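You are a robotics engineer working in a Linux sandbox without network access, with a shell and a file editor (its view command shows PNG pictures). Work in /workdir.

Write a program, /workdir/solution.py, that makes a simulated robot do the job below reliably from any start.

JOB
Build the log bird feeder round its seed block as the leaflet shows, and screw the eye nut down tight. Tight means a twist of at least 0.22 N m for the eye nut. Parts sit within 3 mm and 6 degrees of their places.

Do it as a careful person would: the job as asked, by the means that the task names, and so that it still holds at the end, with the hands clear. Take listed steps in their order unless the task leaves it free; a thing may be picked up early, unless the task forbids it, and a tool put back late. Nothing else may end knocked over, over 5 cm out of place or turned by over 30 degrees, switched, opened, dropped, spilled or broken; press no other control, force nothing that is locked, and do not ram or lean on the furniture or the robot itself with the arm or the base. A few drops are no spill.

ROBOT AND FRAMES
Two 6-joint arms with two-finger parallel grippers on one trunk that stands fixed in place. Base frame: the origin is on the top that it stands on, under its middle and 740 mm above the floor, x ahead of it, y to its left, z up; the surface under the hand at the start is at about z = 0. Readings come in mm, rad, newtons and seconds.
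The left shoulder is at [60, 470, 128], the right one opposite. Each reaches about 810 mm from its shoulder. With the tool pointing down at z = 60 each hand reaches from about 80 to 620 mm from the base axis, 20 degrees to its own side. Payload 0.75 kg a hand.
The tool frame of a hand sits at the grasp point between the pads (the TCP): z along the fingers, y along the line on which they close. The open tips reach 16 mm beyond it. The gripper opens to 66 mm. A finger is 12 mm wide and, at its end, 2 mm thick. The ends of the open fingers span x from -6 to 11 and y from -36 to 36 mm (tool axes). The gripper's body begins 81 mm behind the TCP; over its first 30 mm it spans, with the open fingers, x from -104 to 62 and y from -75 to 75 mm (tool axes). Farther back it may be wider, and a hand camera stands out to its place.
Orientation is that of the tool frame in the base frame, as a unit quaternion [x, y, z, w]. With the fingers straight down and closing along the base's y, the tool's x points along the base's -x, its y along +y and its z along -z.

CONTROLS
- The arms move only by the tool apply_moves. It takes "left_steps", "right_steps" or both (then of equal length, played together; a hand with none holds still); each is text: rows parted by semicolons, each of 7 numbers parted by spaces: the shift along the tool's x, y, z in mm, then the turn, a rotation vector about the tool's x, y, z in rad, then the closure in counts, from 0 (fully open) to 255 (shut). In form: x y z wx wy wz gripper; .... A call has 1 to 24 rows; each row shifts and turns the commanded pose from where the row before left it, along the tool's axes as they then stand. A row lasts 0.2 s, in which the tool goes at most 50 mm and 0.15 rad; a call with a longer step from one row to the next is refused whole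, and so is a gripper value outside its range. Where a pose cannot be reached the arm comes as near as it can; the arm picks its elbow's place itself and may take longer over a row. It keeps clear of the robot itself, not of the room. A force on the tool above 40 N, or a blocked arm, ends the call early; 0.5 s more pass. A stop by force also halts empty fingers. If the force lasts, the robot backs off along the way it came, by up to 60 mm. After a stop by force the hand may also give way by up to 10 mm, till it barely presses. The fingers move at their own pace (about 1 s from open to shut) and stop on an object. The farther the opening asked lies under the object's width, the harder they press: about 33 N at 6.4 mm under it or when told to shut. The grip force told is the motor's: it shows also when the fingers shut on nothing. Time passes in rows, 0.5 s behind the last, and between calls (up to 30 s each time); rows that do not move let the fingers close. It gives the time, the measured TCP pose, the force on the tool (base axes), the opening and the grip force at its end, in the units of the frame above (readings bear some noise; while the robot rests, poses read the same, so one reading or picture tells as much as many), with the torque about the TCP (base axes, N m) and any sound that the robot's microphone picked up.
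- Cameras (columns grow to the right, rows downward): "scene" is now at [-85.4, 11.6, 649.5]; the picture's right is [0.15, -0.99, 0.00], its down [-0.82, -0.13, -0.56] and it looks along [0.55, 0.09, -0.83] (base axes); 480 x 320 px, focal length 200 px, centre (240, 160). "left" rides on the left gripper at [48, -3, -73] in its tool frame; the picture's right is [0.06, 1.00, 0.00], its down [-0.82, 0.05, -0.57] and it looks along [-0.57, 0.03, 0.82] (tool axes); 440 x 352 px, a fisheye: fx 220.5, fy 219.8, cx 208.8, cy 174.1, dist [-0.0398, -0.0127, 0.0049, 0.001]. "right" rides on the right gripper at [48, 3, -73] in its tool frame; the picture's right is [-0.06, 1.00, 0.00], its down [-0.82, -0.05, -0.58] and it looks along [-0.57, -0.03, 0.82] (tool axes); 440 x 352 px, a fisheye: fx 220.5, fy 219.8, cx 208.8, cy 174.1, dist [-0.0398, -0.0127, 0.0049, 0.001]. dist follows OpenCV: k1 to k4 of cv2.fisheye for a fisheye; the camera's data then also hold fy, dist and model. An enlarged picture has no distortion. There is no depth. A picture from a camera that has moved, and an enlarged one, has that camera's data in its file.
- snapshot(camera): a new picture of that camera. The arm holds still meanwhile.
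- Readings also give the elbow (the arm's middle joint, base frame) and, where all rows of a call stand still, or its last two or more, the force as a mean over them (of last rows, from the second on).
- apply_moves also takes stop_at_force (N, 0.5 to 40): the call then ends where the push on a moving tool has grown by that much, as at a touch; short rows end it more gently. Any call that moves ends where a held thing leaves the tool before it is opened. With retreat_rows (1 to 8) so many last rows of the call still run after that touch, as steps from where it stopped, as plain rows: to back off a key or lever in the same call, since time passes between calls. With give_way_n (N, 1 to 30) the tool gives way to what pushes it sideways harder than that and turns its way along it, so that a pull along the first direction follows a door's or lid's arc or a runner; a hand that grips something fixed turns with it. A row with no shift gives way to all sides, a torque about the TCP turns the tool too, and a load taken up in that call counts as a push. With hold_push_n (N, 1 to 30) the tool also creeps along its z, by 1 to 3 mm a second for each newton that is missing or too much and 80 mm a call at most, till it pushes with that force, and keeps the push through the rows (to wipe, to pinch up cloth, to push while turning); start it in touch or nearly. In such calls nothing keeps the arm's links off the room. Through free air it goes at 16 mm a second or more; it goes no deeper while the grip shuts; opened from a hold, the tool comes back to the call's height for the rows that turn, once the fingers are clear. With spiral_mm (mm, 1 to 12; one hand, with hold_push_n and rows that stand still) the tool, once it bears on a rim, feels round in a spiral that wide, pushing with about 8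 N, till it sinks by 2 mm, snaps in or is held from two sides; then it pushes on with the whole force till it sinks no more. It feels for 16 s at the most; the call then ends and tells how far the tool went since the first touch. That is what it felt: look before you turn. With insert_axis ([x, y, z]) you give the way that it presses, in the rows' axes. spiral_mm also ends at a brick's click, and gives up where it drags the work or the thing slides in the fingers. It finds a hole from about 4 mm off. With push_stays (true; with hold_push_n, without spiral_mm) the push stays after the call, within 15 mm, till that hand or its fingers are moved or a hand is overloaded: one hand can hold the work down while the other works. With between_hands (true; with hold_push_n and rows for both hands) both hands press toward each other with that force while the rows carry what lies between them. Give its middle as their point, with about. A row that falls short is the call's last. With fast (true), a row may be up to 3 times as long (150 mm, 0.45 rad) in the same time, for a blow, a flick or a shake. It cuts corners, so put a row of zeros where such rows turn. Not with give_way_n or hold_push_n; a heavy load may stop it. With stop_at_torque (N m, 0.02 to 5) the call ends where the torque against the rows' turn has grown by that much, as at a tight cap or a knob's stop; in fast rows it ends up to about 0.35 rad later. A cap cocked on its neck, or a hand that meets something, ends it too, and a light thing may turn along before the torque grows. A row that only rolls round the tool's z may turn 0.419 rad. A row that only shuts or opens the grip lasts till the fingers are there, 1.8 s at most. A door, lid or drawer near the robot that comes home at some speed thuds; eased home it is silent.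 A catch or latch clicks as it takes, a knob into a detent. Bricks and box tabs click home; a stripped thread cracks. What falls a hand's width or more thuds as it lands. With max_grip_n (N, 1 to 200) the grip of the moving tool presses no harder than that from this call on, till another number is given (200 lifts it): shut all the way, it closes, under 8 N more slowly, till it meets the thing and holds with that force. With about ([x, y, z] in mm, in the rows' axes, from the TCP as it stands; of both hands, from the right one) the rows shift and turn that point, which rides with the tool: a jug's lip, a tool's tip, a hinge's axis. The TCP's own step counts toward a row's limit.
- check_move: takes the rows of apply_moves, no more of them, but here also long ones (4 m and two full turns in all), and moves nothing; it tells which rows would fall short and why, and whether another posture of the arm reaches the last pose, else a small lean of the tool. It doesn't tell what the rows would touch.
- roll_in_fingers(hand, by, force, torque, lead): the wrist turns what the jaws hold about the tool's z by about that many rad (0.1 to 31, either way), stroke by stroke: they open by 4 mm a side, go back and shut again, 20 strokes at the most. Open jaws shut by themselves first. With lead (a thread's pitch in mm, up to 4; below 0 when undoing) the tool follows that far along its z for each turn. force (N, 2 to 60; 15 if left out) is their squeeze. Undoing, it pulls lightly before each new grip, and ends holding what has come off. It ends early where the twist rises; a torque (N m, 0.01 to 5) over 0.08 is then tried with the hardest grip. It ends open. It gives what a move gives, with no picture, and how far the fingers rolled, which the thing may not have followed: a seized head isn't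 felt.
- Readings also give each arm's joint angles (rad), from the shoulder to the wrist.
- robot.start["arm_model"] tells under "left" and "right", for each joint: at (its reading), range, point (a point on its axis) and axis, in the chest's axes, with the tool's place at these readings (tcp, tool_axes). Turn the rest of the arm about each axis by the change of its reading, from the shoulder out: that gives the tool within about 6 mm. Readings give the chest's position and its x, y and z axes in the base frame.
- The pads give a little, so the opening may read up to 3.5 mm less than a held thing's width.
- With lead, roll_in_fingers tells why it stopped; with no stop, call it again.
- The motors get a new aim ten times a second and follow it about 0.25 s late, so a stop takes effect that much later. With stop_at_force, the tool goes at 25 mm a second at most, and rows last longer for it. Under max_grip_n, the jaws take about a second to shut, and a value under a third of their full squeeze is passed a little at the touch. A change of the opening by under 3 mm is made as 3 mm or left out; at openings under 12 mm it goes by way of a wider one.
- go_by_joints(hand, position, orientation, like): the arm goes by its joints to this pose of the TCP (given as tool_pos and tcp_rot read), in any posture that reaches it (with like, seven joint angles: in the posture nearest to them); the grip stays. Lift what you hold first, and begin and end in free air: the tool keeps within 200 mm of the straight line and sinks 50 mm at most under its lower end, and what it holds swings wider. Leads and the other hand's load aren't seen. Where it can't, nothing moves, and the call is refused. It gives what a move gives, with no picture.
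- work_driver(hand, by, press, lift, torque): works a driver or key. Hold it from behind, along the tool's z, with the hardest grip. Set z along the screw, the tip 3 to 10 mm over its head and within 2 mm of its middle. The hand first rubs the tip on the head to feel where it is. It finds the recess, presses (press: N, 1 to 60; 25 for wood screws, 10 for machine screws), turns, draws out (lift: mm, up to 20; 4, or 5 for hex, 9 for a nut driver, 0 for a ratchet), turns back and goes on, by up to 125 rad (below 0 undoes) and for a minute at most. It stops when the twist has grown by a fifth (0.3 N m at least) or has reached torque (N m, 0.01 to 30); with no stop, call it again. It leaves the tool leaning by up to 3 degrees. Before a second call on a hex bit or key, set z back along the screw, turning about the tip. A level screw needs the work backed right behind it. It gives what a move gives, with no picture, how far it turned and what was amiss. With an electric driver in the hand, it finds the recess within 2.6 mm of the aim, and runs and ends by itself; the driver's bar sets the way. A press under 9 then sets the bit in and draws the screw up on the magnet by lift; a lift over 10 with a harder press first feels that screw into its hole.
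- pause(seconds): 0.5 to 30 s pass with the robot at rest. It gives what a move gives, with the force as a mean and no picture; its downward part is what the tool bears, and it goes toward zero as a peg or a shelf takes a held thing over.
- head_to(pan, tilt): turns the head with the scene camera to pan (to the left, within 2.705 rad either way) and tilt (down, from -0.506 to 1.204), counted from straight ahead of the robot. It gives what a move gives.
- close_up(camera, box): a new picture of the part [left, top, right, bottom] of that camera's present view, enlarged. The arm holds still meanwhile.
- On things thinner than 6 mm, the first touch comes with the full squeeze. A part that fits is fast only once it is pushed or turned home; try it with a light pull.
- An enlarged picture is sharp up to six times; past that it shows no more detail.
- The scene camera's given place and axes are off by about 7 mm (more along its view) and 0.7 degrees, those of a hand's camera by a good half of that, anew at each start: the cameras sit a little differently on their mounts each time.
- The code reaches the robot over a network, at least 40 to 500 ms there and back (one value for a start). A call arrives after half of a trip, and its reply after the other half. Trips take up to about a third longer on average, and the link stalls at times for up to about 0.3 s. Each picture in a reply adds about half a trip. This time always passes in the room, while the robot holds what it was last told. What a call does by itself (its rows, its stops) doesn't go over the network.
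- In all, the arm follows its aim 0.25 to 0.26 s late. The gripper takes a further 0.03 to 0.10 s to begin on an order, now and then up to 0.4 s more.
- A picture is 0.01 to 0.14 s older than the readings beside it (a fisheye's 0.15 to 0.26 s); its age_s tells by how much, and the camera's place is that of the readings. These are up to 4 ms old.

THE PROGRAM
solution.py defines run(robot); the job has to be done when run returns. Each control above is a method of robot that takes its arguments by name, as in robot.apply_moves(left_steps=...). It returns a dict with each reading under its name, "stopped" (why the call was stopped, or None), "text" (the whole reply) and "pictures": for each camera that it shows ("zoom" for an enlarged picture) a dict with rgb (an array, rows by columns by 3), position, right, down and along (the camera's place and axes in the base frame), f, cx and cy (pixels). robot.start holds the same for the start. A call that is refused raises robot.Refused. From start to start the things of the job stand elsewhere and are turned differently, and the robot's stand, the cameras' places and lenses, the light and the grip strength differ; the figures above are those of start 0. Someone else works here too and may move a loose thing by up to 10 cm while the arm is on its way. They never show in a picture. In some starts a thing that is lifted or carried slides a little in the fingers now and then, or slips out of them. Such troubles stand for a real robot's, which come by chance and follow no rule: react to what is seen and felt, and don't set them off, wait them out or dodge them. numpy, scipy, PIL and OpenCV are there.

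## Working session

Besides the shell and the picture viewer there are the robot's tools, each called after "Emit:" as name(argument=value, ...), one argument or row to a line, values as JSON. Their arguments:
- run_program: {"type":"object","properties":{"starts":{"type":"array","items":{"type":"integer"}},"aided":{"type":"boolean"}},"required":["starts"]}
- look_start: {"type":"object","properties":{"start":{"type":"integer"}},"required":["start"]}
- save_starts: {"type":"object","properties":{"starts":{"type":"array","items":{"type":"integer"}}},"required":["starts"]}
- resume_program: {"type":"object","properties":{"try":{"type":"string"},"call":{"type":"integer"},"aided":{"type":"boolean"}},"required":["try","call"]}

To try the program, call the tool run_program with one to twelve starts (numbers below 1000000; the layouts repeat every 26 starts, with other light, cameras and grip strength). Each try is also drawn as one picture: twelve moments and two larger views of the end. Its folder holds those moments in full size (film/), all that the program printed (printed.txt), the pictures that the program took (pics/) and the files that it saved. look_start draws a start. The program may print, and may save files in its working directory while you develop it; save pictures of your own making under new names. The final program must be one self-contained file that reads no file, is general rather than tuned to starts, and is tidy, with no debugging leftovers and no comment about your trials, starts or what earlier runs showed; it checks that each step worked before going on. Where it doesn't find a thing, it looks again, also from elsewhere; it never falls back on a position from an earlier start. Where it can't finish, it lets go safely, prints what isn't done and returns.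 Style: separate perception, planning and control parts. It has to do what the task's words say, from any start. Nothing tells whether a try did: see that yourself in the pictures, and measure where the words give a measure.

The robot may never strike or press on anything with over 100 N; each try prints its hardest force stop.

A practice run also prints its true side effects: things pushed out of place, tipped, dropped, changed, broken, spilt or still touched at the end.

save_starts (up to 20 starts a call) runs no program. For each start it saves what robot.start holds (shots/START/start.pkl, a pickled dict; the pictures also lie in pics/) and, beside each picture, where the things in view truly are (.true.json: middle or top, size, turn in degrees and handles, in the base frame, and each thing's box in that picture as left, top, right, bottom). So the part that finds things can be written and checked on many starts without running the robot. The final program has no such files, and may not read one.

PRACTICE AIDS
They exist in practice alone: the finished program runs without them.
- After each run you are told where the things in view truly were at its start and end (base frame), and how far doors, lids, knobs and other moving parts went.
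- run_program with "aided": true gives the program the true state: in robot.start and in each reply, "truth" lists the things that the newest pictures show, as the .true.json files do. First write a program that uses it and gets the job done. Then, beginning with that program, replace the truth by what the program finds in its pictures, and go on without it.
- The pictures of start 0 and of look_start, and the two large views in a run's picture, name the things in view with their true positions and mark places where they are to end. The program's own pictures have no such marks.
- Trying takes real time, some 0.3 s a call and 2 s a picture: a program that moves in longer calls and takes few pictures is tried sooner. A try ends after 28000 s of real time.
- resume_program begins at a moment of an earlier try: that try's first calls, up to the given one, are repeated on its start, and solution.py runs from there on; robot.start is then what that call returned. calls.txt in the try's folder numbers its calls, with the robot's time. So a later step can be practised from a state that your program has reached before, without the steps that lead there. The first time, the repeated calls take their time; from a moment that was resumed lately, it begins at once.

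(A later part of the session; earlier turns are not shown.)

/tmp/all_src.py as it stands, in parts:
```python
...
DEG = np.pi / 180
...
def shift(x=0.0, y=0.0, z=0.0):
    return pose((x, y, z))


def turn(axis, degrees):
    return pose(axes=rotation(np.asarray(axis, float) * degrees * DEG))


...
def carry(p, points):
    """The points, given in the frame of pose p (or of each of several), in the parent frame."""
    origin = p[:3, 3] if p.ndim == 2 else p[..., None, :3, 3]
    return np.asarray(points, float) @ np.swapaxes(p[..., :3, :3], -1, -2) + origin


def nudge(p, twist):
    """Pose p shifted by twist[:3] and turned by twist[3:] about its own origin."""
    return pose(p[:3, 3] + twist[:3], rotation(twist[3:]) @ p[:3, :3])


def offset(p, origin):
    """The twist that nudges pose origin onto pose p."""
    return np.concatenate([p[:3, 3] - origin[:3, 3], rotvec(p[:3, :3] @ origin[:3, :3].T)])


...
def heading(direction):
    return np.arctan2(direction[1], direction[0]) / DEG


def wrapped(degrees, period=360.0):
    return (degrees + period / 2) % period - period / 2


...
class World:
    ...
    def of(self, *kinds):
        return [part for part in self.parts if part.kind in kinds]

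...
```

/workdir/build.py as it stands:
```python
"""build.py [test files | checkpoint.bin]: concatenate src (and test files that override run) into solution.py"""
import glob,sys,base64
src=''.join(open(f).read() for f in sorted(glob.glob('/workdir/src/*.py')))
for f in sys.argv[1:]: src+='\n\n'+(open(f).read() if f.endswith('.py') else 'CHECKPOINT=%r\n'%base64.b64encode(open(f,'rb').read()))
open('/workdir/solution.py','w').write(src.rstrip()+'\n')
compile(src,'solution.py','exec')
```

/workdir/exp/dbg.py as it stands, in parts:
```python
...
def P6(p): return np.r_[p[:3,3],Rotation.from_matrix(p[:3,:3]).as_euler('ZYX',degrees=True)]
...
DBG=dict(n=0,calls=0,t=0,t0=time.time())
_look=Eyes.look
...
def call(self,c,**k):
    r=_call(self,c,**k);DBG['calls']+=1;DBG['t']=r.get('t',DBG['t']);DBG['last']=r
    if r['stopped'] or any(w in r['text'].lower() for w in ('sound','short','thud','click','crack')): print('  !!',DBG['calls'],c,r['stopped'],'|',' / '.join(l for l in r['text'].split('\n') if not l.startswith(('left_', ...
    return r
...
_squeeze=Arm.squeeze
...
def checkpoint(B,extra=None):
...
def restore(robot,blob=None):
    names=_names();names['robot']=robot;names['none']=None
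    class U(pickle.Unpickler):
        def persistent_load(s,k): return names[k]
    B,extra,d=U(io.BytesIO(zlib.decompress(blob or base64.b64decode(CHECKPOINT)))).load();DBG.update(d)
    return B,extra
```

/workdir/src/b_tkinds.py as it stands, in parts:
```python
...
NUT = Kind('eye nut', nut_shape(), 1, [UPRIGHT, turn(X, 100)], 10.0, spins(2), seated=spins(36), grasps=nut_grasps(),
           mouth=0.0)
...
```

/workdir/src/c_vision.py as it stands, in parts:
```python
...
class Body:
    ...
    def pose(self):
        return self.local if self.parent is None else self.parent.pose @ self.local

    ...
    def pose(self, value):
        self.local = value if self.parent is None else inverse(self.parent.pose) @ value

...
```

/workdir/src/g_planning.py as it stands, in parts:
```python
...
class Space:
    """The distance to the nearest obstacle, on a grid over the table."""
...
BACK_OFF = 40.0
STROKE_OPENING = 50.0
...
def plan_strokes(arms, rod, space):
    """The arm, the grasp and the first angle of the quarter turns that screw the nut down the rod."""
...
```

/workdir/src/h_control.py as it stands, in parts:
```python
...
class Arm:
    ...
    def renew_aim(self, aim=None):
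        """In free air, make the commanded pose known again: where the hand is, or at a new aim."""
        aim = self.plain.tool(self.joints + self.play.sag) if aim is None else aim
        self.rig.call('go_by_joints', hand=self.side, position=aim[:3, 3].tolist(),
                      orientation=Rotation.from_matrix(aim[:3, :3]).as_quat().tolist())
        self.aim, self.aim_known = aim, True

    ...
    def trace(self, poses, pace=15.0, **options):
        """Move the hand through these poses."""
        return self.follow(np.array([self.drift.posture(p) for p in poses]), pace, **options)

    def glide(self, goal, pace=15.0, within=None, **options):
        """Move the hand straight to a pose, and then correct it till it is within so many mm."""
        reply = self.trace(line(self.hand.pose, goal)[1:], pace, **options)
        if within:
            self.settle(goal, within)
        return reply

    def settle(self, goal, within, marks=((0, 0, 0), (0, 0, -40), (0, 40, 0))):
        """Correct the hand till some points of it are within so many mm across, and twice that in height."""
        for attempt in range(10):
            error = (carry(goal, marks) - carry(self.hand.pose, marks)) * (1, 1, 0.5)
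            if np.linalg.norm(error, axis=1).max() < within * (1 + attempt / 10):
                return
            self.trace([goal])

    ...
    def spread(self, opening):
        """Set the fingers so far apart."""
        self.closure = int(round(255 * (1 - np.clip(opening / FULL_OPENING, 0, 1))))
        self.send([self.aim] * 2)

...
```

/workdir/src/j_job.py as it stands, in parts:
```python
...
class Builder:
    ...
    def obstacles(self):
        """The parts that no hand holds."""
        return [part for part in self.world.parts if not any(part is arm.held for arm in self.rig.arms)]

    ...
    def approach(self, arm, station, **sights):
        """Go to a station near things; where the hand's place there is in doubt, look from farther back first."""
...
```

Emit:
resume_program(
  try="027_start1",
  call=506,
  aided=true,
)

```text
start 1: the program ran to its end; ended at 946 s after 8 calls; force stops 0; side effects: lf eye is still touched; picture: runs/028_start1/film.png
truly, at the start (base frame, mm): feeder floor middle [447.0, 13.0, 103.0], turned 99.0 degrees; notched log middle [598.0, -336.0, 26.0], turned 90.0 degrees; notched log middle [598.0, -184.0, 26.0], turned 90.0 degrees; notched log middle [554.0, -336.0, 26.0], turned 90.0 degrees; notched log middle [554.0, -184.0, 26.0], turned 90.0 degrees; notched log middle [510.0, -336.0, 26.0], turned 90.0 degrees; notched log middle [510.0, -184.0, 26.0], turned 90.0 degrees; notched log middle [466.0, -336.0, 26.0], turned 90.0 degrees; notched log middle [466.0, -184.0, 26.0], turned 90.0 degrees; notched log middle [422.0, -336.0, 26.0], turned 90.0 degrees; notched log middle [422.0, -184.0, 26.0], turned 90.0 degrees; seed block middle [591.0, 172.0, 49.0], turned 91.0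 degrees; gable middle [458.0, 150.0, 46.0], turned -179.0 degrees; gable middle [458.0, 194.0, 46.0], turned -179.0 degrees; feeder roof middle [455.0, 366.0, 47.0], turned -176.0 degrees; copper collar middle [590.0, 262.0, 16.0], turned 91.0 degrees
truly, at the end (base frame, mm): feeder floor middle [449.0, 12.0, 103.0], turned 99.0 degrees; notched log middle [404.0, 5.0, 83.0], turned 98.0 degrees; notched log middle [442.0, 56.0, 99.0], turned 9.0 degrees; notched log middle [493.0, 18.0, 83.0], turned 98.0 degrees; notched log middle [456.0, -33.0, 99.0], turned 8.0 degrees; notched log middle [456.0, -33.0, 67.0], turned -171.0 degrees; notched log middle [443.0, 56.0, 67.0], turned 9.0 degrees; notched log middle [456.0, -34.0, 35.0], turned -171.0 degrees; notched log middle [405.0, 5.0, 51.0], turned 99.0 degrees; notched log middle [442.0, 56.0, 35.0], turned -171.0 degrees; notched log middle [493.0, 18.0, 51.0], turned 98.0 degrees; seed block middle [448.0, 11.0, 53.0], turned 25.0 degrees; gable middle [404.0, 5.0, 134.0], turned 99.0 degrees; feeder roof middle [451.0, 12.0, 151.0], turned -81.0 degrees; copper collar middle [450.0, 11.0, 192.0], turned 34.0 degrees; eye nut middle [449.0, 12.0, 225.0], turned 125.0 degrees
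left [  1.9  -0.   32.6   0.   45.  180. ] 256 [  0.    0.  203.7 175.5   0.    0. ]
{'name': 'eye nut', 'centre': [449.0, 12.0, 225.0], 'size': [36.0, 18.0, 44.0], 'yaw': 94.0, 'tilt': 0, 'foot_top_z': [203.0, 247.0]}
  L112 c511 l share 0.87 0.86 hand [-0.2  0.  -0.8  0.1  0.1 -0. ] floor [ 1.5 -0.4 -0.4]
[ -0.4  -1.1 203.2 175.    0.2  -0.2] 256
  !! 514 apply_moves stopped in row 10 (left hand): the held thing left the tool; the commanded pose is now the measured one | left joints allow a turn about the tool's z of: [2.967, -3.142] / stopped in row 10 (left hand): the held thing left the tool; the commanded pose is now the measured one
Traceback (most recent call last):
  File "solution.py", line 2232, in run
    r=arm.trace([hand(a) for a in np.linspace(start,first-90,31)[1:]],pace=30,free=False)
  File "solution.py", line 1684, in trace
    return self.follow(np.array([self.drift.posture(p) for p in poses]), pace, **options)
           ~~~~~~~~~~~^^^^^^^^^^^^^^^^^^^^^^^^^^^^^^^^^^^^^^^^^^^^^^^^^^^^^^^^^^^^^^^^^^^
  File "solution.py", line 2181, in follow
    try: return _follow(self,p,*a,**k)
                ~~~~~~~^^^^^^^^^^^^^^^
  File "solution.py", line 1672, in follow
    raise Slip(f'a part has slipped from the {self.side} hand')
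<run_path>.Slip: a part has slipped from the left hand
```

```bash
cd /workdir; cut -c1-200 runs/028_start1/printed.txt
```

```text
left [  1.9  -0.   32.6   0.   45.  180. ] 256 [  0.    0.  203.7 175.5   0.    0. ]
{'name': 'eye nut', 'centre': [449.0, 12.0, 225.0], 'size': [36.0, 18.0, 44.0], 'yaw': 94.0, 'tilt': 0, 'foot_top_z': [203.0, 247.0]}
  L112 c511 l share 0.87 0.86 hand [-0.2  0.  -0.8  0.1  0.1 -0. ] floor [ 1.5 -0.4 -0.4]
[ -0.4  -1.1 203.2 175.    0.2  -0.2] 256
  !! 514 apply_moves stopped in row 10 (left hand): the held thing left the tool; the commanded pose is now the measured one | left joints allow a turn about the tool's z of: [2.967, -3.142] / stopped
Traceback (most recent call last):
  File "solution.py", line 2232, in run
    r=arm.trace([hand(a) for a in np.linspace(start,first-90,31)[1:]],pace=30,free=False)
  File "solution.py", line 1684, in trace
    return self.follow(np.array([self.drift.posture(p) for p in poses]), pace, **options)
           ~~~~~~~~~~~^^^^^^^^^^^^^^^^^^^^^^^^^^^^^^^^^^^^^^^^^^^^^^^^^^^^^^^^^^^^^^^^^^^
  File "solution.py", line 2181, in follow
    try: return _follow(self,p,*a,**k)
                ~~~~~~~^^^^^^^^^^^^^^^
  File "solution.py", line 1672, in follow
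    raise Slip(f'a part has slipped from the {self.side} hand')
<run_path>.Slip: a part has slipped from the left hand
```

```bash
cd /workdir; cat > exp/e12.py <<'EOF'
def truth(B,cam='left'):
    r=B.rig.call('snapshot',camera='scene');T={t['name']:t for t in r.get('truth',[])}
    return T
def run(robot):
    B,todo=restore(robot);w=B.world
    try:
        nut,floor=w.of(NUT)[0],w.floor
        arm,tool,first=plan_strokes(B.rig.arms,floor.pose,Space([p for p in B.obstacles() if p is not nut]))
        first=266
        hand=lambda a:floor.pose@shift(z=nut.local[2,3])@turn(Z,a)@tool
        def see():
            _look(B.eyes,arm,nut,close=(nut.position+20*Z,45.));print('   seen',P6(nut.local))
            nut.local=shift(z=nut.local[2,3])@turn(Z,heading(nut.local[:3,0]))
        arm.spread(STROKE_OPENING)
        B.approach(arm,hand(first)@shift(z=-BACK_OFF));see()
        at=first
        for k in range(34):
            ang=heading(nut.local[:3,0]);start=first+8-(first+8-ang)%90
            rim=abs(wrapped(start-ang,180))>45
            if k==0: arm.glide(hand(start))
            else: arm.trace([hand(a) for a in np.linspace(at,start,31)[1:]],pace=40)
            if k%4==3: see();checkpoint(B,(tool,first))
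            arm.settle(hand(start),1.5)
            _squeeze(arm,25 if rim else 10);o0=arm.opening;at=first-90
            try: r=arm.trace([hand(a) for a in np.linspace(start,at,31)[1:]],pace=30,free=False)
            except Slip: r=DBG['last']
            o1=arm.opening;tq=r['left_torque'];e=offset(arm.hand.pose,hand(at))*[1,1,1,57,57,57]
            nut.local=shift(z=nut.local[2,3]-0.25)@turn(Z,ang-(start-at))
            arm.spread(STROKE_OPENING)
            T=truth(B);t=T.get('eye nut',{});f=T.get('feeder floor',{})
            print('S',k,DBG['calls'],round(start),o0,o1,tq,e,t.get('foot_top_z'),t.get('yaw'),f.get('centre'),f.get('yaw'))
            if r['stopped']:
                arm.glide(arm.hand.pose@shift(z=-40),free=False);arm.renew_aim();nut.local=shift(z=nut.local[2,3])@turn(Z,t['yaw']-heading(floor.pose[:3,0]));see();arm.glide(hand(at))
            if o0<10 and o1>o0+3: break
        checkpoint(B,(tool,first))
    except Exception: traceback.print_exc(file=__import__('sys').stdout)
EOF
python3 build.py exp/dbg.py runs/027_start1/cp_506.bin exp/e12.py
```

```text
(no output)
```

Emit:
resume_program(
  try="027_start1",
  call=506,
  aided=true,
)

```text
start 1: the program ran to its end; ended at 1338 s after 161 calls; force stops 0; side effects: none; picture: runs/029_start1/film.png
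truly, at the start (base frame, mm): feeder floor middle [447.0, 13.0, 103.0], turned 99.0 degrees; notched log middle [598.0, -336.0, 26.0], turned 90.0 degrees; notched log middle [598.0, -184.0, 26.0], turned 90.0 degrees; notched log middle [554.0, -336.0, 26.0], turned 90.0 degrees; notched log middle [554.0, -184.0, 26.0], turned 90.0 degrees; notched log middle [510.0, -336.0, 26.0], turned 90.0 degrees; notched log middle [510.0, -184.0, 26.0], turned 90.0 degrees; notched log middle [466.0, -336.0, 26.0], turned 90.0 degrees; notched log middle [466.0, -184.0, 26.0], turned 90.0 degrees; notched log middle [422.0, -336.0, 26.0], turned 90.0 degrees; notched log middle [422.0, -184.0, 26.0], turned 90.0 degrees; seed block middle [591.0, 172.0, 49.0], turned 91.0 degrees; gable middle [458.0, 150.0, 46.0], turned -179.0 degrees; gable middle [458.0, 194.0, 46.0], turned -179.0 degrees; feeder roof middle [455.0, 366.0, 47.0], turned -176.0 degrees; copper collar middle [590.0, 262.0, 16.0], turned 91.0 degrees
truly, at the end (base frame, mm): feeder floor middle [452.0, 17.0, 103.0], turned 84.0 degrees; notched log middle [405.0, 21.0, 83.0], turned 84.0 degrees; notched log middle [454.0, 61.0, 98.0], turned -5.0 degrees; notched log middle [494.0, 12.0, 83.0], turned 84.0 degrees; notched log middle [446.0, -28.0, 99.0], turned -6.0 degrees; notched log middle [446.0, -29.0, 67.0], turned 175.0 degrees; notched log middle [455.0, 61.0, 67.0], turned -5.0 degrees; notched log middle [446.0, -29.0, 35.0], turned 174.0 degrees; notched log middle [406.0, 21.0, 51.0], turned 84.0 degrees; notched log middle [455.0, 62.0, 35.0], turned 175.0 degrees; notched log middle [495.0, 12.0, 51.0], turned 84.0 degrees; seed block middle [450.0, 16.0, 53.0], turned 11.0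 degrees; gable middle [404.0, 21.0, 134.0], turned 85.0 degrees; feeder roof middle [451.0, 16.0, 151.0], turned -95.0 degrees; copper collar middle [450.0, 17.0, 192.0], turned 20.0 degrees; eye nut middle [452.0, 17.0, 219.0], turned 30.0 degrees
2.7 -0.2  0.2 -0.3  0.5] [199.0, 243.0] 92.0 [457.0, 10.0, 103.0] 94.0
S 16 608 266 32.8 32.8 [-0.02, -0.31, 0.26] [ 4.4  2.1 -0.6  0.4 -0.5  0.2] [199.0, 243.0] 2.0 [459.0, 9.0, 103.0] 93.0
S 17 613 266 3.6 3.6 [-0.09, -0.3, 0.3] [ 5.5  2.7 -0.7  0.2 -0.4  0.5] [198.0, 242.0] -88.0 [460.0, 9.0, 103.0] 93.0
S 18 618 266 32.8 32.8 [-0.05, -0.25, 0.29] [ 6.1  4.2 -0.1  0.3 -0.6  0.6] [198.0, 242.0] -178.0 [460.0, 9.0, 103.0] 92.0
   seen [  0.   -0.6 198.1 -89.9   0.2  -0. ]
CP 621 t 1224 real 618
S 19 627 266 3.4 3.4 [0.06, -0.28, 0.26] [ 1.7  2.6  1.   0.4 -0.6  0.1] [198.0, 242.0] 89.0 [461.0, 8.0, 103.0] 92.0
S 20 634 266 32.8 32.8 [-0.06, -0.46, 0.26] [ 2.1  3.4 -1.3  0.5 -0.4  0. ] [198.0, 242.0] -1.0 [462.0, 9.0, 103.0] 92.0
S 21 639 266 3.4 3.4 [-0.09, -0.21, 0.29] [ 2.5  2.6  0.1  0.1 -0.3  0.5] [197.0, 241.0] -90.0 [462.0, 8.0, 103.0] 91.0
S 22 644 266 32.8 32.8 [-0.03, -0.39, 0.28] [ 2.4  2.9 -2.3  0.6 -0.4 -0.1] [197.0, 241.0] 180.0 [462.0, 9.0, 103.0] 91.0
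   seen [ -0.1  -0.5 197.2 -92.6   0.3  -0.4]
CP 647 t 1290 real 771
S 23 652 266 6.0 6.1 [-0.08, -0.25, 0.35] [ 1.2  1.5 -3.1  0.5 -0.1  0.3] [197.0, 241.0] 90.0 [462.0, 9.0, 103.0] 91.0
S 24 657 266 31.9 5.6 [-0.05, -0.23, 0.31] [-6.2 -3.  -1.8  0.6 -0.6 -0.9] [197.0, 241.0] 80.0 [457.0, 19.0, 103.0] 90.0
  !! 661 apply_moves stopped in row 18 (left hand): the held thing left the tool; the commanded pose is now the measured one | left joints allow a turn about the tool's z of: [1.92, -4.014] / stopped in row 18 (left hand): the held thing left the tool; the commanded pose is now the measured one
S 25 663 266 29.5 8.2 [0.39, 0.15, -0.36] [-15.3 -15.3   7.1  -0.9  -0.8  -0.9] [197.0, 241.0] 30.0 [452.0, 17.0, 103.0] 84.0
Traceback (most recent call last):
  File "solution.py", line 2245, in run
    arm.glide(arm.hand.pose@shift(z=-40),free=False);arm.renew_aim();nut.local=shift(z=nut.local[2,3])@turn(Z,t['yaw']-heading(floor.pose[:3,0]));see();arm.glide(hand(at))
                                                                                                                                                  ~~~^^
  File "solution.py", line 2224, in see
    _look(B.eyes,arm,nut,close=(nut.position+20*Z,45.));print('   seen',P6(nut.local))
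    ~~~~~^^^^^^^^^^^^^^^^^^^^^^^^^^^^^^^^^^^^^^^^^^^^^^
  File "solution.py", line 1888, in look
    raise Trouble(f'the {arm.side} camera does not show things where they should be')
<run_path>.Trouble: the left camera does not show things where they should be
```

```bash
cd /workdir; d=$(ls -d runs/*_start1 | tail -1); echo $d; cut -c1-160 $d/printed.txt | head -40
```

```text
runs/029_start1
   seen [ -0.4  -1.  203.  176.    0.   -0.2]
S 0 516 266 32.8 32.8 [-0.12, -0.34, 0.28] [-0.8  1.  -0.8  0.3 -0.4  0.3] [203.0, 247.0] 4.0 [448.0, 13.0, 103.0] 98.0
S 1 521 266 6.2 6.2 [-0.11, -0.28, 0.23] [-0.7  0.1 -0.7  0.4  0.1  0.3] [202.0, 246.0] -83.0 [448.0, 12.0, 103.0] 98.0
S 2 526 266 30.8 30.8 [-0.07, -0.4, 0.25] [-2.7  0.1 -2.4  0.7 -0.2 -0.5] [202.0, 246.0] -174.0 [447.0, 15.0, 103.0] 98.0
   seen [ -0.3  -0.6 202.1 -90.   -0.1   2.1]
CP 529 t 982 real 106
S 3 534 266 5.9 3.8 [-0.1, -0.3, 0.21] [ 0.9  1.2  1.2  0.4 -0.2  0. ] [202.0, 246.0] 95.0 [448.0, 14.0, 103.0] 98.0
S 4 539 266 32.8 32.8 [-0.03, -0.32, 0.29] [ 1.3  1.6 -1.   0.3 -0.3 -0.3] [202.0, 246.0] 4.0 [448.0, 14.0, 103.0] 98.0
S 5 544 266 3.4 3.4 [0.02, -0.35, 0.29] [ 1.2  2.2 -0.1  0.1 -0.1  0.4] [201.0, 245.0] -85.0 [449.0, 14.0, 103.0] 97.0
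S 6 549 266 32.8 32.8 [0.01, -0.37, 0.26] [ 3.4  1.5 -2.9  0.6 -0.7 -0.2] [201.0, 245.0] -175.0 [451.0, 12.0, 103.0] 97.0
   seen [ -0.5  -1.3 201.5 -91.5   0.1   0. ]
CP 552 t 1044 real 241
S 7 557 266 5.8 3.8 [0.02, -0.31, 0.26] [-0.2  1.7  0.3  0.6 -0.2 -0.2] [201.0, 245.0] 93.0 [451.0, 12.0, 103.0] 96.0
S 8 562 266 32.8 32.8 [-0.03, -0.33, 0.27] [-0.2  0.6 -0.5  0.3 -0.4 -0.1] [201.0, 245.0] 3.0 [451.0, 12.0, 103.0] 96.0
S 9 567 266 3.5 3.4 [-0.05, -0.31, 0.25] [ 1.1  1.1 -0.4  0.3 -0.3  0.2] [200.0, 244.0] -87.0 [452.0, 11.0, 103.0] 96.0
S 10 572 266 32.8 32.8 [-0.08, -0.31, 0.26] [ 0.8  1.  -1.4  0.6 -0.4  0.1] [200.0, 244.0] -177.0 [452.0, 11.0, 103.0] 96.0
   seen [ -0.5  -1.1 200.4 -92.4   0.3  -0. ]
CP 575 t 1103 real 368
S 11 580 266 6.2 6.2 [-0.02, -0.31, 0.27] [ 0.2  1.  -1.4  0.2 -0.1  0.1] [200.0, 244.0] 93.0 [452.0, 12.0, 103.0] 96.0
S 12 585 266 32.8 32.8 [0.22, -0.18, 0.07] [ 1.5  0.8 -1.2  0.7 -0.4 -0.3] [200.0, 244.0] 3.0 [453.0, 11.0, 103.0] 95.0
S 13 590 266 5.8 3.5 [-0.02, -0.22, 0.19] [ 2.1  2.1  1.1  0.1 -0.4  0.2] [199.0, 243.0] -88.0 [454.0, 11.0, 103.0] 95.0
S 14 595 266 32.8 32.8 [0.03, -0.29, 0.2] [ 1.7  0.7 -0.6  0.5 -0.7 -0.4] [199.0, 243.0] -178.0 [454.0, 11.0, 103.0] 95.0
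   seen [ -0.1  -1.2 199.3 -92.5   0.3   0.1]
CP 598 t 1164 real 496
S 15 603 266 3.4 3.4 [-0.21, -0.18, 0.28] [ 2.9  2.7 -0.2  0.2 -0.3  0.5] [199.0, 243.0] 92.0 [457.0, 10.0, 103.0] 94.0
S 16 608 266 32.8 32.8 [-0.02, -0.31, 0.26] [ 4.4  2.1 -0.6  0.4 -0.5  0.2] [199.0, 243.0] 2.0 [459.0, 9.0, 103.0] 93.0
S 17 613 266 3.6 3.6 [-0.09, -0.3, 0.3] [ 5.5  2.7 -0.7  0.2 -0.4  0.5] [198.0, 242.0] -88.0 [460.0, 9.0, 103.0] 93.0
S 18 618 266 32.8 32.8 [-0.05, -0.25, 0.29] [ 6.1  4.2 -0.1  0.3 -0.6  0.6] [198.0, 242.0] -178.0 [460.0, 9.0, 103.0] 92.0
   seen [  0.   -0.6 198.1 -89.9   0.2  -0. ]
CP 621 t 1224 real 618
S 19 627 266 3.4 3.4 [0.06, -0.28, 0.26] [ 1.7  2.6  1.   0.4 -0.6  0.1] [198.0, 242.0] 89.0 [461.0, 8.0, 103.0] 92.0
S 20 634 266 32.8 32.8 [-0.06, -0.46, 0.26] [ 2.1  3.4 -1.3  0.5 -0.4  0. ] [198.0, 242.0] -1.0 [462.0, 9.0, 103.0] 92.0
S 21 639 266 3.4 3.4 [-0.09, -0.21, 0.29] [ 2.5  2.6  0.1  0.1 -0.3  0.5] [197.0, 241.0] -90.0 [462.0, 8.0, 103.0] 91.0
S 22 644 266 32.8 32.8 [-0.03, -0.39, 0.28] [ 2.4  2.9 -2.3  0.6 -0.4 -0.1] [197.0, 241.0] 180.0 [462.0, 9.0, 103.0] 91.0
   seen [ -0.1  -0.5 197.2 -92.6   0.3  -0.4]
CP 647 t 1290 real 771
S 23 652 266 6.0 6.1 [-0.08, -0.25, 0.35] [ 1.2  1.5 -3.1  0.5 -0.1  0.3] [197.0, 241.0] 90.0 [462.0, 9.0, 103.0] 91.0
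S 24 657 266 31.9 5.6 [-0.05, -0.23, 0.31] [-6.2 -3.  -1.8  0.6 -0.6 -0.9] [197.0, 241.0] 80.0 [457.0, 19.0, 103.0] 90.0
  !! 661 apply_moves stopped in row 18 (left hand): the held thing left the tool; the commanded pose is now the measured one | left joints allow a turn about th
S 25 663 266 29.5 8.2 [0.39, 0.15, -0.36] [-15.3 -15.3   7.1  -0.9  -0.8  -0.9] [197.0, 241.0] 30.0 [452.0, 17.0, 103.0] 84.0
```

```bash
cd /workdir
cat > exp/e13.py <<'EOF'
def truth(B):
    r=B.rig.call('snapshot',camera='scene');T={t['name']:t for t in r.get('truth',[])}
    return T
def run(robot):
    B,(tool,first)=restore(robot);w=B.world;arm=B.rig.arms[0]
    try:
        nut,floor=w.of(NUT)[0],w.floor
        hand=lambda a:floor.pose@shift(z=nut.local[2,3])@turn(Z,a)@tool
        at=first
        for k in range(3):
            ang=heading(nut.local[:3,0]);start=first+20-(first+20-ang)%90
            arm.trace([hand(a) for a in np.linspace(at,start,31)[1:]],pace=40)
            arm.settle(hand(start),1.2)
            _squeeze(arm,200);print('stroke',start,arm.opening,DBG['last']['left_finger_force'],DBG['last']['left_torque']);at=start
            while at>first-88:
                r=arm.trace([hand(a) for a in np.linspace(at,at-10,6)[1:]],pace=8,free=False,stop_at_torque=0.3);at-=10
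                T=truth(B);t=T.get('eye nut',{});f=T.get('feeder floor',{})
                print(DBG['calls'],round(at),arm.opening,r['left_torque'],r['left_contact_force'],offset(arm.hand.pose,hand(at))*[1,1,1,57,57,57],t.get('foot_top_z'),t.get('yaw'),f.get('centre'),f.get('yaw'))
                if r['stopped']: print(r['text']);return
            nut.local=shift(z=nut.local[2,3]-0.25)@turn(Z,ang-(start-at))
            arm.spread(STROKE_OPENING)
            _look(B.eyes,arm,nut,close=(nut.position+20*Z,45.));print('   seen',P6(nut.local))
            nut.local=shift(z=nut.local[2,3])@turn(Z,heading(nut.local[:3,0]));checkpoint(B,(tool,first))
    except Exception: traceback.print_exc(file=__import__('sys').stdout)
EOF
python3 build.py exp/dbg.py runs/029_start1/cp_647.bin exp/e13.py
```

```text
(no output)
```

Emit:
resume_program(
  try="029_start1",
  call=647,
  aided=true,
)

```text
start 1: the program ran to its end; ended at 1412 s after 72 calls; force stops 0; side effects: none; picture: runs/030_start1/film.png
truly, at the start (base frame, mm): feeder floor middle [447.0, 13.0, 103.0], turned 99.0 degrees; notched log middle [598.0, -336.0, 26.0], turned 90.0 degrees; notched log middle [598.0, -184.0, 26.0], turned 90.0 degrees; notched log middle [554.0, -336.0, 26.0], turned 90.0 degrees; notched log middle [554.0, -184.0, 26.0], turned 90.0 degrees; notched log middle [510.0, -336.0, 26.0], turned 90.0 degrees; notched log middle [510.0, -184.0, 26.0], turned 90.0 degrees; notched log middle [466.0, -336.0, 26.0], turned 90.0 degrees; notched log middle [466.0, -184.0, 26.0], turned 90.0 degrees; notched log middle [422.0, -336.0, 26.0], turned 90.0 degrees; notched log middle [422.0, -184.0, 26.0], turned 90.0 degrees; seed block middle [591.0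, 172.0, 49.0], turned 91.0 degrees; gable middle [458.0, 150.0, 46.0], turned -179.0 degrees; gable middle [458.0, 194.0, 46.0], turned -179.0 degrees; feeder roof middle [455.0, 366.0, 47.0], turned -176.0 degrees; copper collar middle [590.0, 262.0, 16.0], turned 91.0 degrees
truly, at the end (base frame, mm): feeder floor middle [463.0, 5.0, 103.0], turned 62.0 degrees; notched log middle [422.0, 28.0, 82.0], turned 61.0 degrees; notched log middle [482.0, 45.0, 98.0], turned -29.0 degrees; notched log middle [501.0, -16.0, 83.0], turned 61.0 degrees; notched log middle [440.0, -33.0, 99.0], turned -29.0 degrees; notched log middle [440.0, -34.0, 67.0], turned 152.0 degrees; notched log middle [483.0, 45.0, 66.0], turned -28.0 degrees; notched log middle [441.0, -35.0, 35.0], turned 152.0 degrees; notched log middle [423.0, 27.0, 51.0], turned 61.0 degrees; notched log middle [484.0, 45.0, 35.0], turned 152.0 degrees; notched log middle [501.0, -16.0, 51.0], turned 61.0 degrees; seed block middle [461.0, 5.0, 53.0], turned -12.0 degrees; gable middle [421.0, 28.0, 134.0], turned 61.0 degrees; feeder roof middle [462.0, 6.0, 151.0], turned -119.0 degrees; copper collar middle [462.0, 6.0, 192.0], turned -5.0 degrees; eye nut middle [463.0, 5.0, 218.0], turned -92.0 degrees
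1.0] 52.0 [462.0, 7.0, 103.0] 89.0
682 222 32.5 [0.24, 0.26, 0.11] [12.4, -14.8, 1.8] [2.1 1.3 0.4 0.  0.2 1. ] [197.0, 241.0] 43.0 [462.0, 7.0, 103.0] 89.0
684 212 32.5 [-0.08, -0.14, 0.17] [-8.9, 7.9, 0.0] [1.3 0.2 0.6 0.2 0.4 0.6] [197.0, 241.0] 33.0 [462.0, 7.0, 103.0] 87.0
686 202 32.5 [-0.17, -0.17, 0.28] [-14.1, 12.1, -2.7] [ 1.7 -1.   0.2  0.2  0.3  0.9] [197.0, 241.0] 23.0 [463.0, 6.0, 103.0] 87.0
688 192 32.5 [-0.09, -0.14, 0.34] [-14.7, 12.5, -1.5] [ 1.  -0.6  1.1 -0.   0.1  0.6] [197.0, 241.0] 13.0 [462.0, 7.0, 103.0] 85.0
690 182 32.5 [-0.13, -0.2, 0.41] [-16.2, 11.9, -0.4] [ 0.9 -1.4  1.2  0.2  0.2  0.4] [197.0, 241.0] 3.0 [462.0, 7.0, 103.0] 85.0
692 172 32.5 [-0.1, -0.18, 0.44] [-16.5, 11.1, -0.3] [ 2.  -0.8  0.7  0.4 -0.   0.7] [197.0, 241.0] -6.0 [462.0, 7.0, 103.0] 85.0
   seen [ -0.7   1.4 197.6  86.    0.7  -0.3]
CP 695 t 1370 real 1179
stroke 266.04568080525456 3.1 32.8 [0.28, 0.03, 0.32]
700 256 3.1 [0.22, 0.27, 0.4] [10.9, -20.3, 3.8] [ 0.7  1.4 -0.2 -0.9  0.2  1.3] [197.0, 241.0] -15.0 [462.0, 7.0, 103.0] 84.0
702 246 3.1 [0.23, 0.0, 0.41] [11.2, -18.6, 3.2] [ 1.4  2.   0.1 -0.8  0.6  1.6] [197.0, 241.0] -25.0 [463.0, 7.0, 103.0] 84.0
704 236 3.1 [0.27, 0.3, 0.38] [13.6, -17.1, 2.6] [ 1.9  1.5 -0.5 -1.   0.7  1.6] [197.0, 241.0] -35.0 [464.0, 7.0, 103.0] 83.0
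706 226 3.1 [-0.04, 0.15, 0.27] [7.5, -10.9, 0.6] [-0.4  0.7 -0.2 -0.7  0.9  1.6] [196.0, 241.0] -44.0 [461.0, 6.0, 103.0] 81.0
708 216 3.2 [-0.34, -0.21, 0.42] [-9.3, 8.7, 0.7] [ 2.   0.2 -0.5 -0.7  1.   1.8] [196.0, 241.0] -54.0 [463.0, 4.0, 103.0] 78.0
710 206 3.4 [-0.48, -0.14, 0.54] [-13.6, 11.4, -0.5] [ 3.1  0.5  0.6 -0.6  1.3  1.9] [196.0, 241.0] -63.0 [464.0, 4.0, 103.0] 75.0
712 196 3.4 [-0.18, -0.12, 0.57] [-15.4, 9.8, 0.7] [ 1.6 -1.2 -0.2 -0.3  1.5  1.8] [196.0, 241.0] -74.0 [462.0, 3.0, 103.0] 69.0
714 186 3.4 [0.12, 0.06, 0.66] [-7.4, 4.7, -0.1] [ 1.8 -1.3  0.6 -0.1  1.6  2. ] [196.0, 241.0] -83.0 [463.0, 4.0, 103.0] 65.0
716 176 3.4 [-0.07, 0.02, 0.71] [-17.8, 11.5, 0.1] [ 1.8 -0.2  0.9 -0.1  1.7  2.1] [196.0, 241.0] -93.0 [463.0, 5.0, 103.0] 62.0
Traceback (most recent call last):
  File "solution.py", line 2234, in run
    _look(B.eyes,arm,nut,close=(nut.position+20*Z,45.));print('   seen',P6(nut.local))
    ~~~~~^^^^^^^^^^^^^^^^^^^^^^^^^^^^^^^^^^^^^^^^^^^^^^
  File "solution.py", line 1888, in look
    raise Trouble(f'the {arm.side} camera does not show things where they should be')
<run_path>.Trouble: the left camera does not show things where they should be
```

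```bash
cd /workdir; d=$(ls -d runs/*_start1 | tail -1); echo $d; cut -c1-220 $d/printed.txt | head -40
```

```text
runs/030_start1
stroke 267.41026033410265 5.8 33.3 [0.08, 0.34, 0.14]
651 257 5.8 [0.22, 0.07, 0.29] [15.3, -24.7, 5.2] [ 0.7 -0.3 -0.6 -0.4  0.1  0.6] [197.0, 241.0] 172.0 [462.0, 9.0, 103.0] 91.0
653 247 5.8 [0.2, -0.03, 0.22] [15.0, -22.1, 2.9] [ 0.7  0.1  0.2 -0.5  0.1  0.4] [197.0, 241.0] 162.0 [462.0, 9.0, 103.0] 91.0
655 237 5.8 [0.01, -0.01, 0.13] [12.6, -17.6, -1.0] [ 0.6  1.  -0.6 -0.5  0.1  0.6] [197.0, 241.0] 152.0 [461.0, 9.0, 103.0] 91.0
657 227 5.8 [0.34, 0.19, 0.16] [15.1, -19.2, 2.4] [ 1.2  1.4 -0.3 -0.3  0.3  0.8] [197.0, 241.0] 142.0 [461.0, 9.0, 103.0] 91.0
659 217 5.8 [-0.27, -0.28, 0.08] [7.8, -9.3, -4.8] [ 0.1  0.8 -1.3 -0.2  0.3  0.5] [197.0, 241.0] 132.0 [461.0, 10.0, 103.0] 91.0
661 207 5.8 [-0.17, -0.24, 0.13] [-14.3, 13.2, -6.1] [ 0.9  0.7 -0.9  0.2  0.6  0.7] [197.0, 241.0] 122.0 [462.0, 9.0, 103.0] 90.0
663 197 5.8 [-0.09, -0.21, 0.22] [-16.0, 12.9, -4.9] [ 0.5  0.6 -0.3  0.5  0.4  0.6] [197.0, 241.0] 112.0 [461.0, 9.0, 103.0] 90.0
665 187 5.8 [-0.19, -0.17, 0.26] [-14.5, 11.9, -7.6] [ 0.3  0.4 -2.1  0.5  0.5  0.5] [197.0, 241.0] 102.0 [461.0, 9.0, 103.0] 90.0
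667 177 5.8 [0.04, 0.17, 0.1] [-12.6, 9.6, -3.0] [ 0.5  0.5 -1.1  0.6  0.6  0.4] [197.0, 241.0] 92.0 [462.0, 9.0, 103.0] 90.0
   seen [  -0.5    1.   197.4 -178.2    1.     0.5]
CP 670 t 1325 real 1004
stroke 271.84937598015074 32.5 33.3 [-0.07, 0.09, -0.08]
674 262 32.5 [-0.22, -0.33, -0.14] [5.4, -6.8, -0.4] [ 0.7  0.5 -0.3 -0.3 -0.2  0.3] [197.0, 241.0] 82.0 [462.0, 7.0, 103.0] 89.0
676 252 32.5 [0.21, 0.02, 0.27] [7.7, -12.5, -0.3] [ 1.1  0.9  0.3 -0.2  0.1  0.8] [197.0, 241.0] 72.0 [462.0, 7.0, 103.0] 89.0
678 242 32.5 [0.25, 0.16, 0.25] [12.8, -19.2, 2.8] [ 1.4  0.7 -0.2 -0.2  0.2  0.9] [197.0, 241.0] 62.0 [462.0, 7.0, 103.0] 89.0
680 232 32.5 [0.26, 0.13, 0.19] [11.3, -15.6, 0.5] [ 1.   0.6  0.2 -0.   0.3  0.6] [197.0, 241.0] 52.0 [462.0, 7.0, 103.0] 89.0
682 222 32.5 [0.24, 0.26, 0.11] [12.4, -14.8, 1.8] [2.1 1.3 0.4 0.  0.2 1. ] [197.0, 241.0] 43.0 [462.0, 7.0, 103.0] 89.0
684 212 32.5 [-0.08, -0.14, 0.17] [-8.9, 7.9, 0.0] [1.3 0.2 0.6 0.2 0.4 0.6] [197.0, 241.0] 33.0 [462.0, 7.0, 103.0] 87.0
686 202 32.5 [-0.17, -0.17, 0.28] [-14.1, 12.1, -2.7] [ 1.7 -1.   0.2  0.2  0.3  0.9] [197.0, 241.0] 23.0 [463.0, 6.0, 103.0] 87.0
688 192 32.5 [-0.09, -0.14, 0.34] [-14.7, 12.5, -1.5] [ 1.  -0.6  1.1 -0.   0.1  0.6] [197.0, 241.0] 13.0 [462.0, 7.0, 103.0] 85.0
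690 182 32.5 [-0.13, -0.2, 0.41] [-16.2, 11.9, -0.4] [ 0.9 -1.4  1.2  0.2  0.2  0.4] [197.0, 241.0] 3.0 [462.0, 7.0, 103.0] 85.0
692 172 32.5 [-0.1, -0.18, 0.44] [-16.5, 11.1, -0.3] [ 2.  -0.8  0.7  0.4 -0.   0.7] [197.0, 241.0] -6.0 [462.0, 7.0, 103.0] 85.0
   seen [ -0.7   1.4 197.6  86.    0.7  -0.3]
CP 695 t 1370 real 1179
stroke 266.04568080525456 3.1 32.8 [0.28, 0.03, 0.32]
700 256 3.1 [0.22, 0.27, 0.4] [10.9, -20.3, 3.8] [ 0.7  1.4 -0.2 -0.9  0.2  1.3] [197.0, 241.0] -15.0 [462.0, 7.0, 103.0] 84.0
702 246 3.1 [0.23, 0.0, 0.41] [11.2, -18.6, 3.2] [ 1.4  2.   0.1 -0.8  0.6  1.6] [197.0, 241.0] -25.0 [463.0, 7.0, 103.0] 84.0
704 236 3.1 [0.27, 0.3, 0.38] [13.6, -17.1, 2.6] [ 1.9  1.5 -0.5 -1.   0.7  1.6] [197.0, 241.0] -35.0 [464.0, 7.0, 103.0] 83.0
706 226 3.1 [-0.04, 0.15, 0.27] [7.5, -10.9, 0.6] [-0.4  0.7 -0.2 -0.7  0.9  1.6] [196.0, 241.0] -44.0 [461.0, 6.0, 103.0] 81.0
708 216 3.2 [-0.34, -0.21, 0.42] [-9.3, 8.7, 0.7] [ 2.   0.2 -0.5 -0.7  1.   1.8] [196.0, 241.0] -54.0 [463.0, 4.0, 103.0] 78.0
710 206 3.4 [-0.48, -0.14, 0.54] [-13.6, 11.4, -0.5] [ 3.1  0.5  0.6 -0.6  1.3  1.9] [196.0, 241.0] -63.0 [464.0, 4.0, 103.0] 75.0
712 196 3.4 [-0.18, -0.12, 0.57] [-15.4, 9.8, 0.7] [ 1.6 -1.2 -0.2 -0.3  1.5  1.8] [196.0, 241.0] -74.0 [462.0, 3.0, 103.0] 69.0
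714 186 3.4 [0.12, 0.06, 0.66] [-7.4, 4.7, -0.1] [ 1.8 -1.3  0.6 -0.1  1.6  2. ] [196.0, 241.0] -83.0 [463.0, 4.0, 103.0] 65.0
716 176 3.4 [-0.07, 0.02, 0.71] [-17.8, 11.5, 0.1] [ 1.8 -0.2  0.9 -0.1  1.7  2.1] [196.0, 241.0] -93.0 [463.0, 5.0, 103.0] 62.0
Traceback (most recent call last):
  File "solution.py", line 2234, in run
    _look(B.eyes,arm,nut,close=(nut.position+20*Z,45.));print('   seen',P6(nut.local))
    ~~~~~^^^^^^^^^^^^^^^^^^^^^^^^^^^^^^^^^^^^^^^^^^^^^^
  File "solution.py", line 1888, in look
```

```bash
cd /workdir; cat > exp/e13.py <<'EOF'
def truth(B):
    r=B.rig.call('snapshot',camera='scene');T={t['name']:t for t in r.get('truth',[])}
    return T
def run(robot):
    B,(tool,first)=restore(robot);w=B.world;arm=B.rig.arms[0]
    try:
        nut,floor=w.of(NUT)[0],w.floor
        hand=lambda a:pose(carry(floor.pose,nut.local[2,3]*Z))@turn(Z,a)@tool
        first=358;at=heading(nut.pose[:3,0])%180+180;at=at if at>300 else at+180
        at=357;levels=[0.05,0.08,0.12,0.16,0.2,0.25,0.3,0.35]
        for k in range(14):
            ang=heading(nut.pose[:3,0]);start=first+12-(first+12-ang)%90
            arm.trace([hand(a) for a in np.linspace(at,start,31)[1:]],pace=40)
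            arm.settle(hand(start),1.2)
            _squeeze(arm,200);o0=arm.opening;q0=DBG['last']['left_torque'];h0=arm.hand.pose;f0=heading(floor.pose[:3,0])
            r=arm.trace([hand(a) for a in np.linspace(start,first-92,31)[1:]],pace=22,free=False,stop_at_torque=levels[0])
            turned=offset(arm.hand.pose,h0)[5]/DEG;at=start+turned
            tq=[r['left_torque']]+[B.rig.call('pause',seconds=s)['left_torque'] for s in (2,4)]
            T=truth(B);t=T.get('eye nut',{});f=T.get('feeder floor',{})
            print(DBG['calls'],'lvl',levels[0],round(start),round(turned),o0,arm.opening,q0,tq,'rel',t['yaw']-f['yaw'],'floor',f.get('centre'),f.get('yaw'),r['stopped'])
            nut.pose=nudge(nut.pose,np.r_[0,0,0,0,0,turned*DEG])
            arm.spread(STROKE_OPENING)
            if r['stopped']:
                levels.pop(0);arm.renew_aim()
                if not levels: break
            p=floor.pose;dy=wrapped(f['yaw']-f0,180);np_=nut.pose;floor.pose=p@turn(Z,dy);nut.pose=np_
            _look(B.eyes,arm,nut,close=(nut.position+20*Z,45.))
            nut.local=shift(z=nut.local[2,3])@turn(Z,heading(nut.local[:3,0]))
    except Exception: traceback.print_exc(file=__import__('sys').stdout)
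EOF
python3 build.py exp/dbg.py runs/029_start1/cp_647.bin exp/e13.py
```

```text
(no output)
```

Emit:
resume_program(
  try="029_start1",
  call=647,
  aided=true,
)

```text
start 1: the program ran to its end; ended at 1299 s after 2 calls; force stops 0; side effects: lf roof is still touched; picture: runs/031_start1/film.png
truly, at the start (base frame, mm): feeder floor middle [447.0, 13.0, 103.0], turned 99.0 degrees; notched log middle [598.0, -336.0, 26.0], turned 90.0 degrees; notched log middle [598.0, -184.0, 26.0], turned 90.0 degrees; notched log middle [554.0, -336.0, 26.0], turned 90.0 degrees; notched log middle [554.0, -184.0, 26.0], turned 90.0 degrees; notched log middle [510.0, -336.0, 26.0], turned 90.0 degrees; notched log middle [510.0, -184.0, 26.0], turned 90.0 degrees; notched log middle [466.0, -336.0, 26.0], turned 90.0 degrees; notched log middle [466.0, -184.0, 26.0], turned 90.0 degrees; notched log middle [422.0, -336.0, 26.0], turned 90.0 degrees; notched log middle [422.0, -184.0, 26.0], turned 90.0 degrees; seed block middle [591.0, 172.0, 49.0], turned 91.0 degrees; gable middle [458.0, 150.0, 46.0], turned -179.0 degrees; gable middle [458.0, 194.0, 46.0], turned -179.0 degrees; feeder roof middle [455.0, 366.0, 47.0], turned -176.0 degrees; copper collar middle [590.0, 262.0, 16.0], turned 91.0 degrees
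truly, at the end (base frame, mm): feeder floor middle [357.0, 75.0, 103.0], turned -1.0 degrees; notched log middle [402.0, 72.0, 98.0], turned -97.0 degrees; notched log middle [353.0, 31.0, 83.0], turned -4.0 degrees; notched log middle [312.0, 81.0, 99.0], turned -97.0 degrees; notched log middle [312.0, 79.0, 67.0], turned 86.0 degrees; notched log middle [402.0, 74.0, 66.0], turned -94.0 degrees; notched log middle [311.0, 77.0, 35.0], turned 89.0 degrees; notched log middle [358.0, 121.0, 51.0], turned -2.0 degrees; notched log middle [402.0, 75.0, 35.0], turned 89.0 degrees; notched log middle [355.0, 31.0, 51.0], turned -2.0 degrees; seed block middle [358.0, 77.0, 53.0], turned -76.0 degrees; gable middle [351.0, 32.0, 134.0], turned -7.0 degrees; feeder roof middle [358.0, 76.0, 151.0], turned 170.0 degrees; copper collar middle [357.0, 75.0, 193.0], turned -73.0 degrees; eye nut middle [357.0, 75.0, 219.0], turned 88.0 degrees; bird feeder leaflet middle [160.0, 53.0, 133.0], turned 84.0 degrees
  !! 649 apply_moves None | left hand out of reach, approached as far as the arm can: row 6 (row 6: joint 5 at its end (1 is at the shoulder); short by 5.0 mm and 0.122 rad) / left joints allow a turn about the tool's z of: [1.222, -4.712]
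Traceback (most recent call last):
  File "solution.py", line 2225, in run
    arm.trace([hand(a) for a in np.linspace(at,start,31)[1:]],pace=40)
    ~~~~~~~~~^^^^^^^^^^^^^^^^^^^^^^^^^^^^^^^^^^^^^^^^^^^^^^^^^^^^^^^^^
  File "solution.py", line 1684, in trace
    return self.follow(np.array([self.drift.posture(p) for p in poses]), pace, **options)
           ~~~~~~~~~~~^^^^^^^^^^^^^^^^^^^^^^^^^^^^^^^^^^^^^^^^^^^^^^^^^^^^^^^^^^^^^^^^^^^
  File "solution.py", line 2181, in follow
    try: return _follow(self,p,*a,**k)
                ~~~~~~~^^^^^^^^^^^^^^^
  File "solution.py", line 1677, in follow
    raise Trouble(f'the {self.side} arm has fallen short')
<run_path>.Trouble: the left arm has fallen short
```

```bash
cd /workdir; d=$(ls -d runs/*_start1 | tail -1); echo $d; grep -v '!!' $d/printed.txt | cut -c1-300  | head -40
```

```text
runs/031_start1
Traceback (most recent call last):
  File "solution.py", line 2225, in run
    arm.trace([hand(a) for a in np.linspace(at,start,31)[1:]],pace=40)
    ~~~~~~~~~^^^^^^^^^^^^^^^^^^^^^^^^^^^^^^^^^^^^^^^^^^^^^^^^^^^^^^^^^
  File "solution.py", line 1684, in trace
    return self.follow(np.array([self.drift.posture(p) for p in poses]), pace, **options)
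           ~~~~~~~~~~~^^^^^^^^^^^^^^^^^^^^^^^^^^^^^^^^^^^^^^^^^^^^^^^^^^^^^^^^^^^^^^^^^^^
  File "solution.py", line 2181, in follow
    try: return _follow(self,p,*a,**k)
                ~~~~~~~^^^^^^^^^^^^^^^
  File "solution.py", line 1677, in follow
    raise Trouble(f'the {self.side} arm has fallen short')
<run_path>.Trouble: the left arm has fallen short
```

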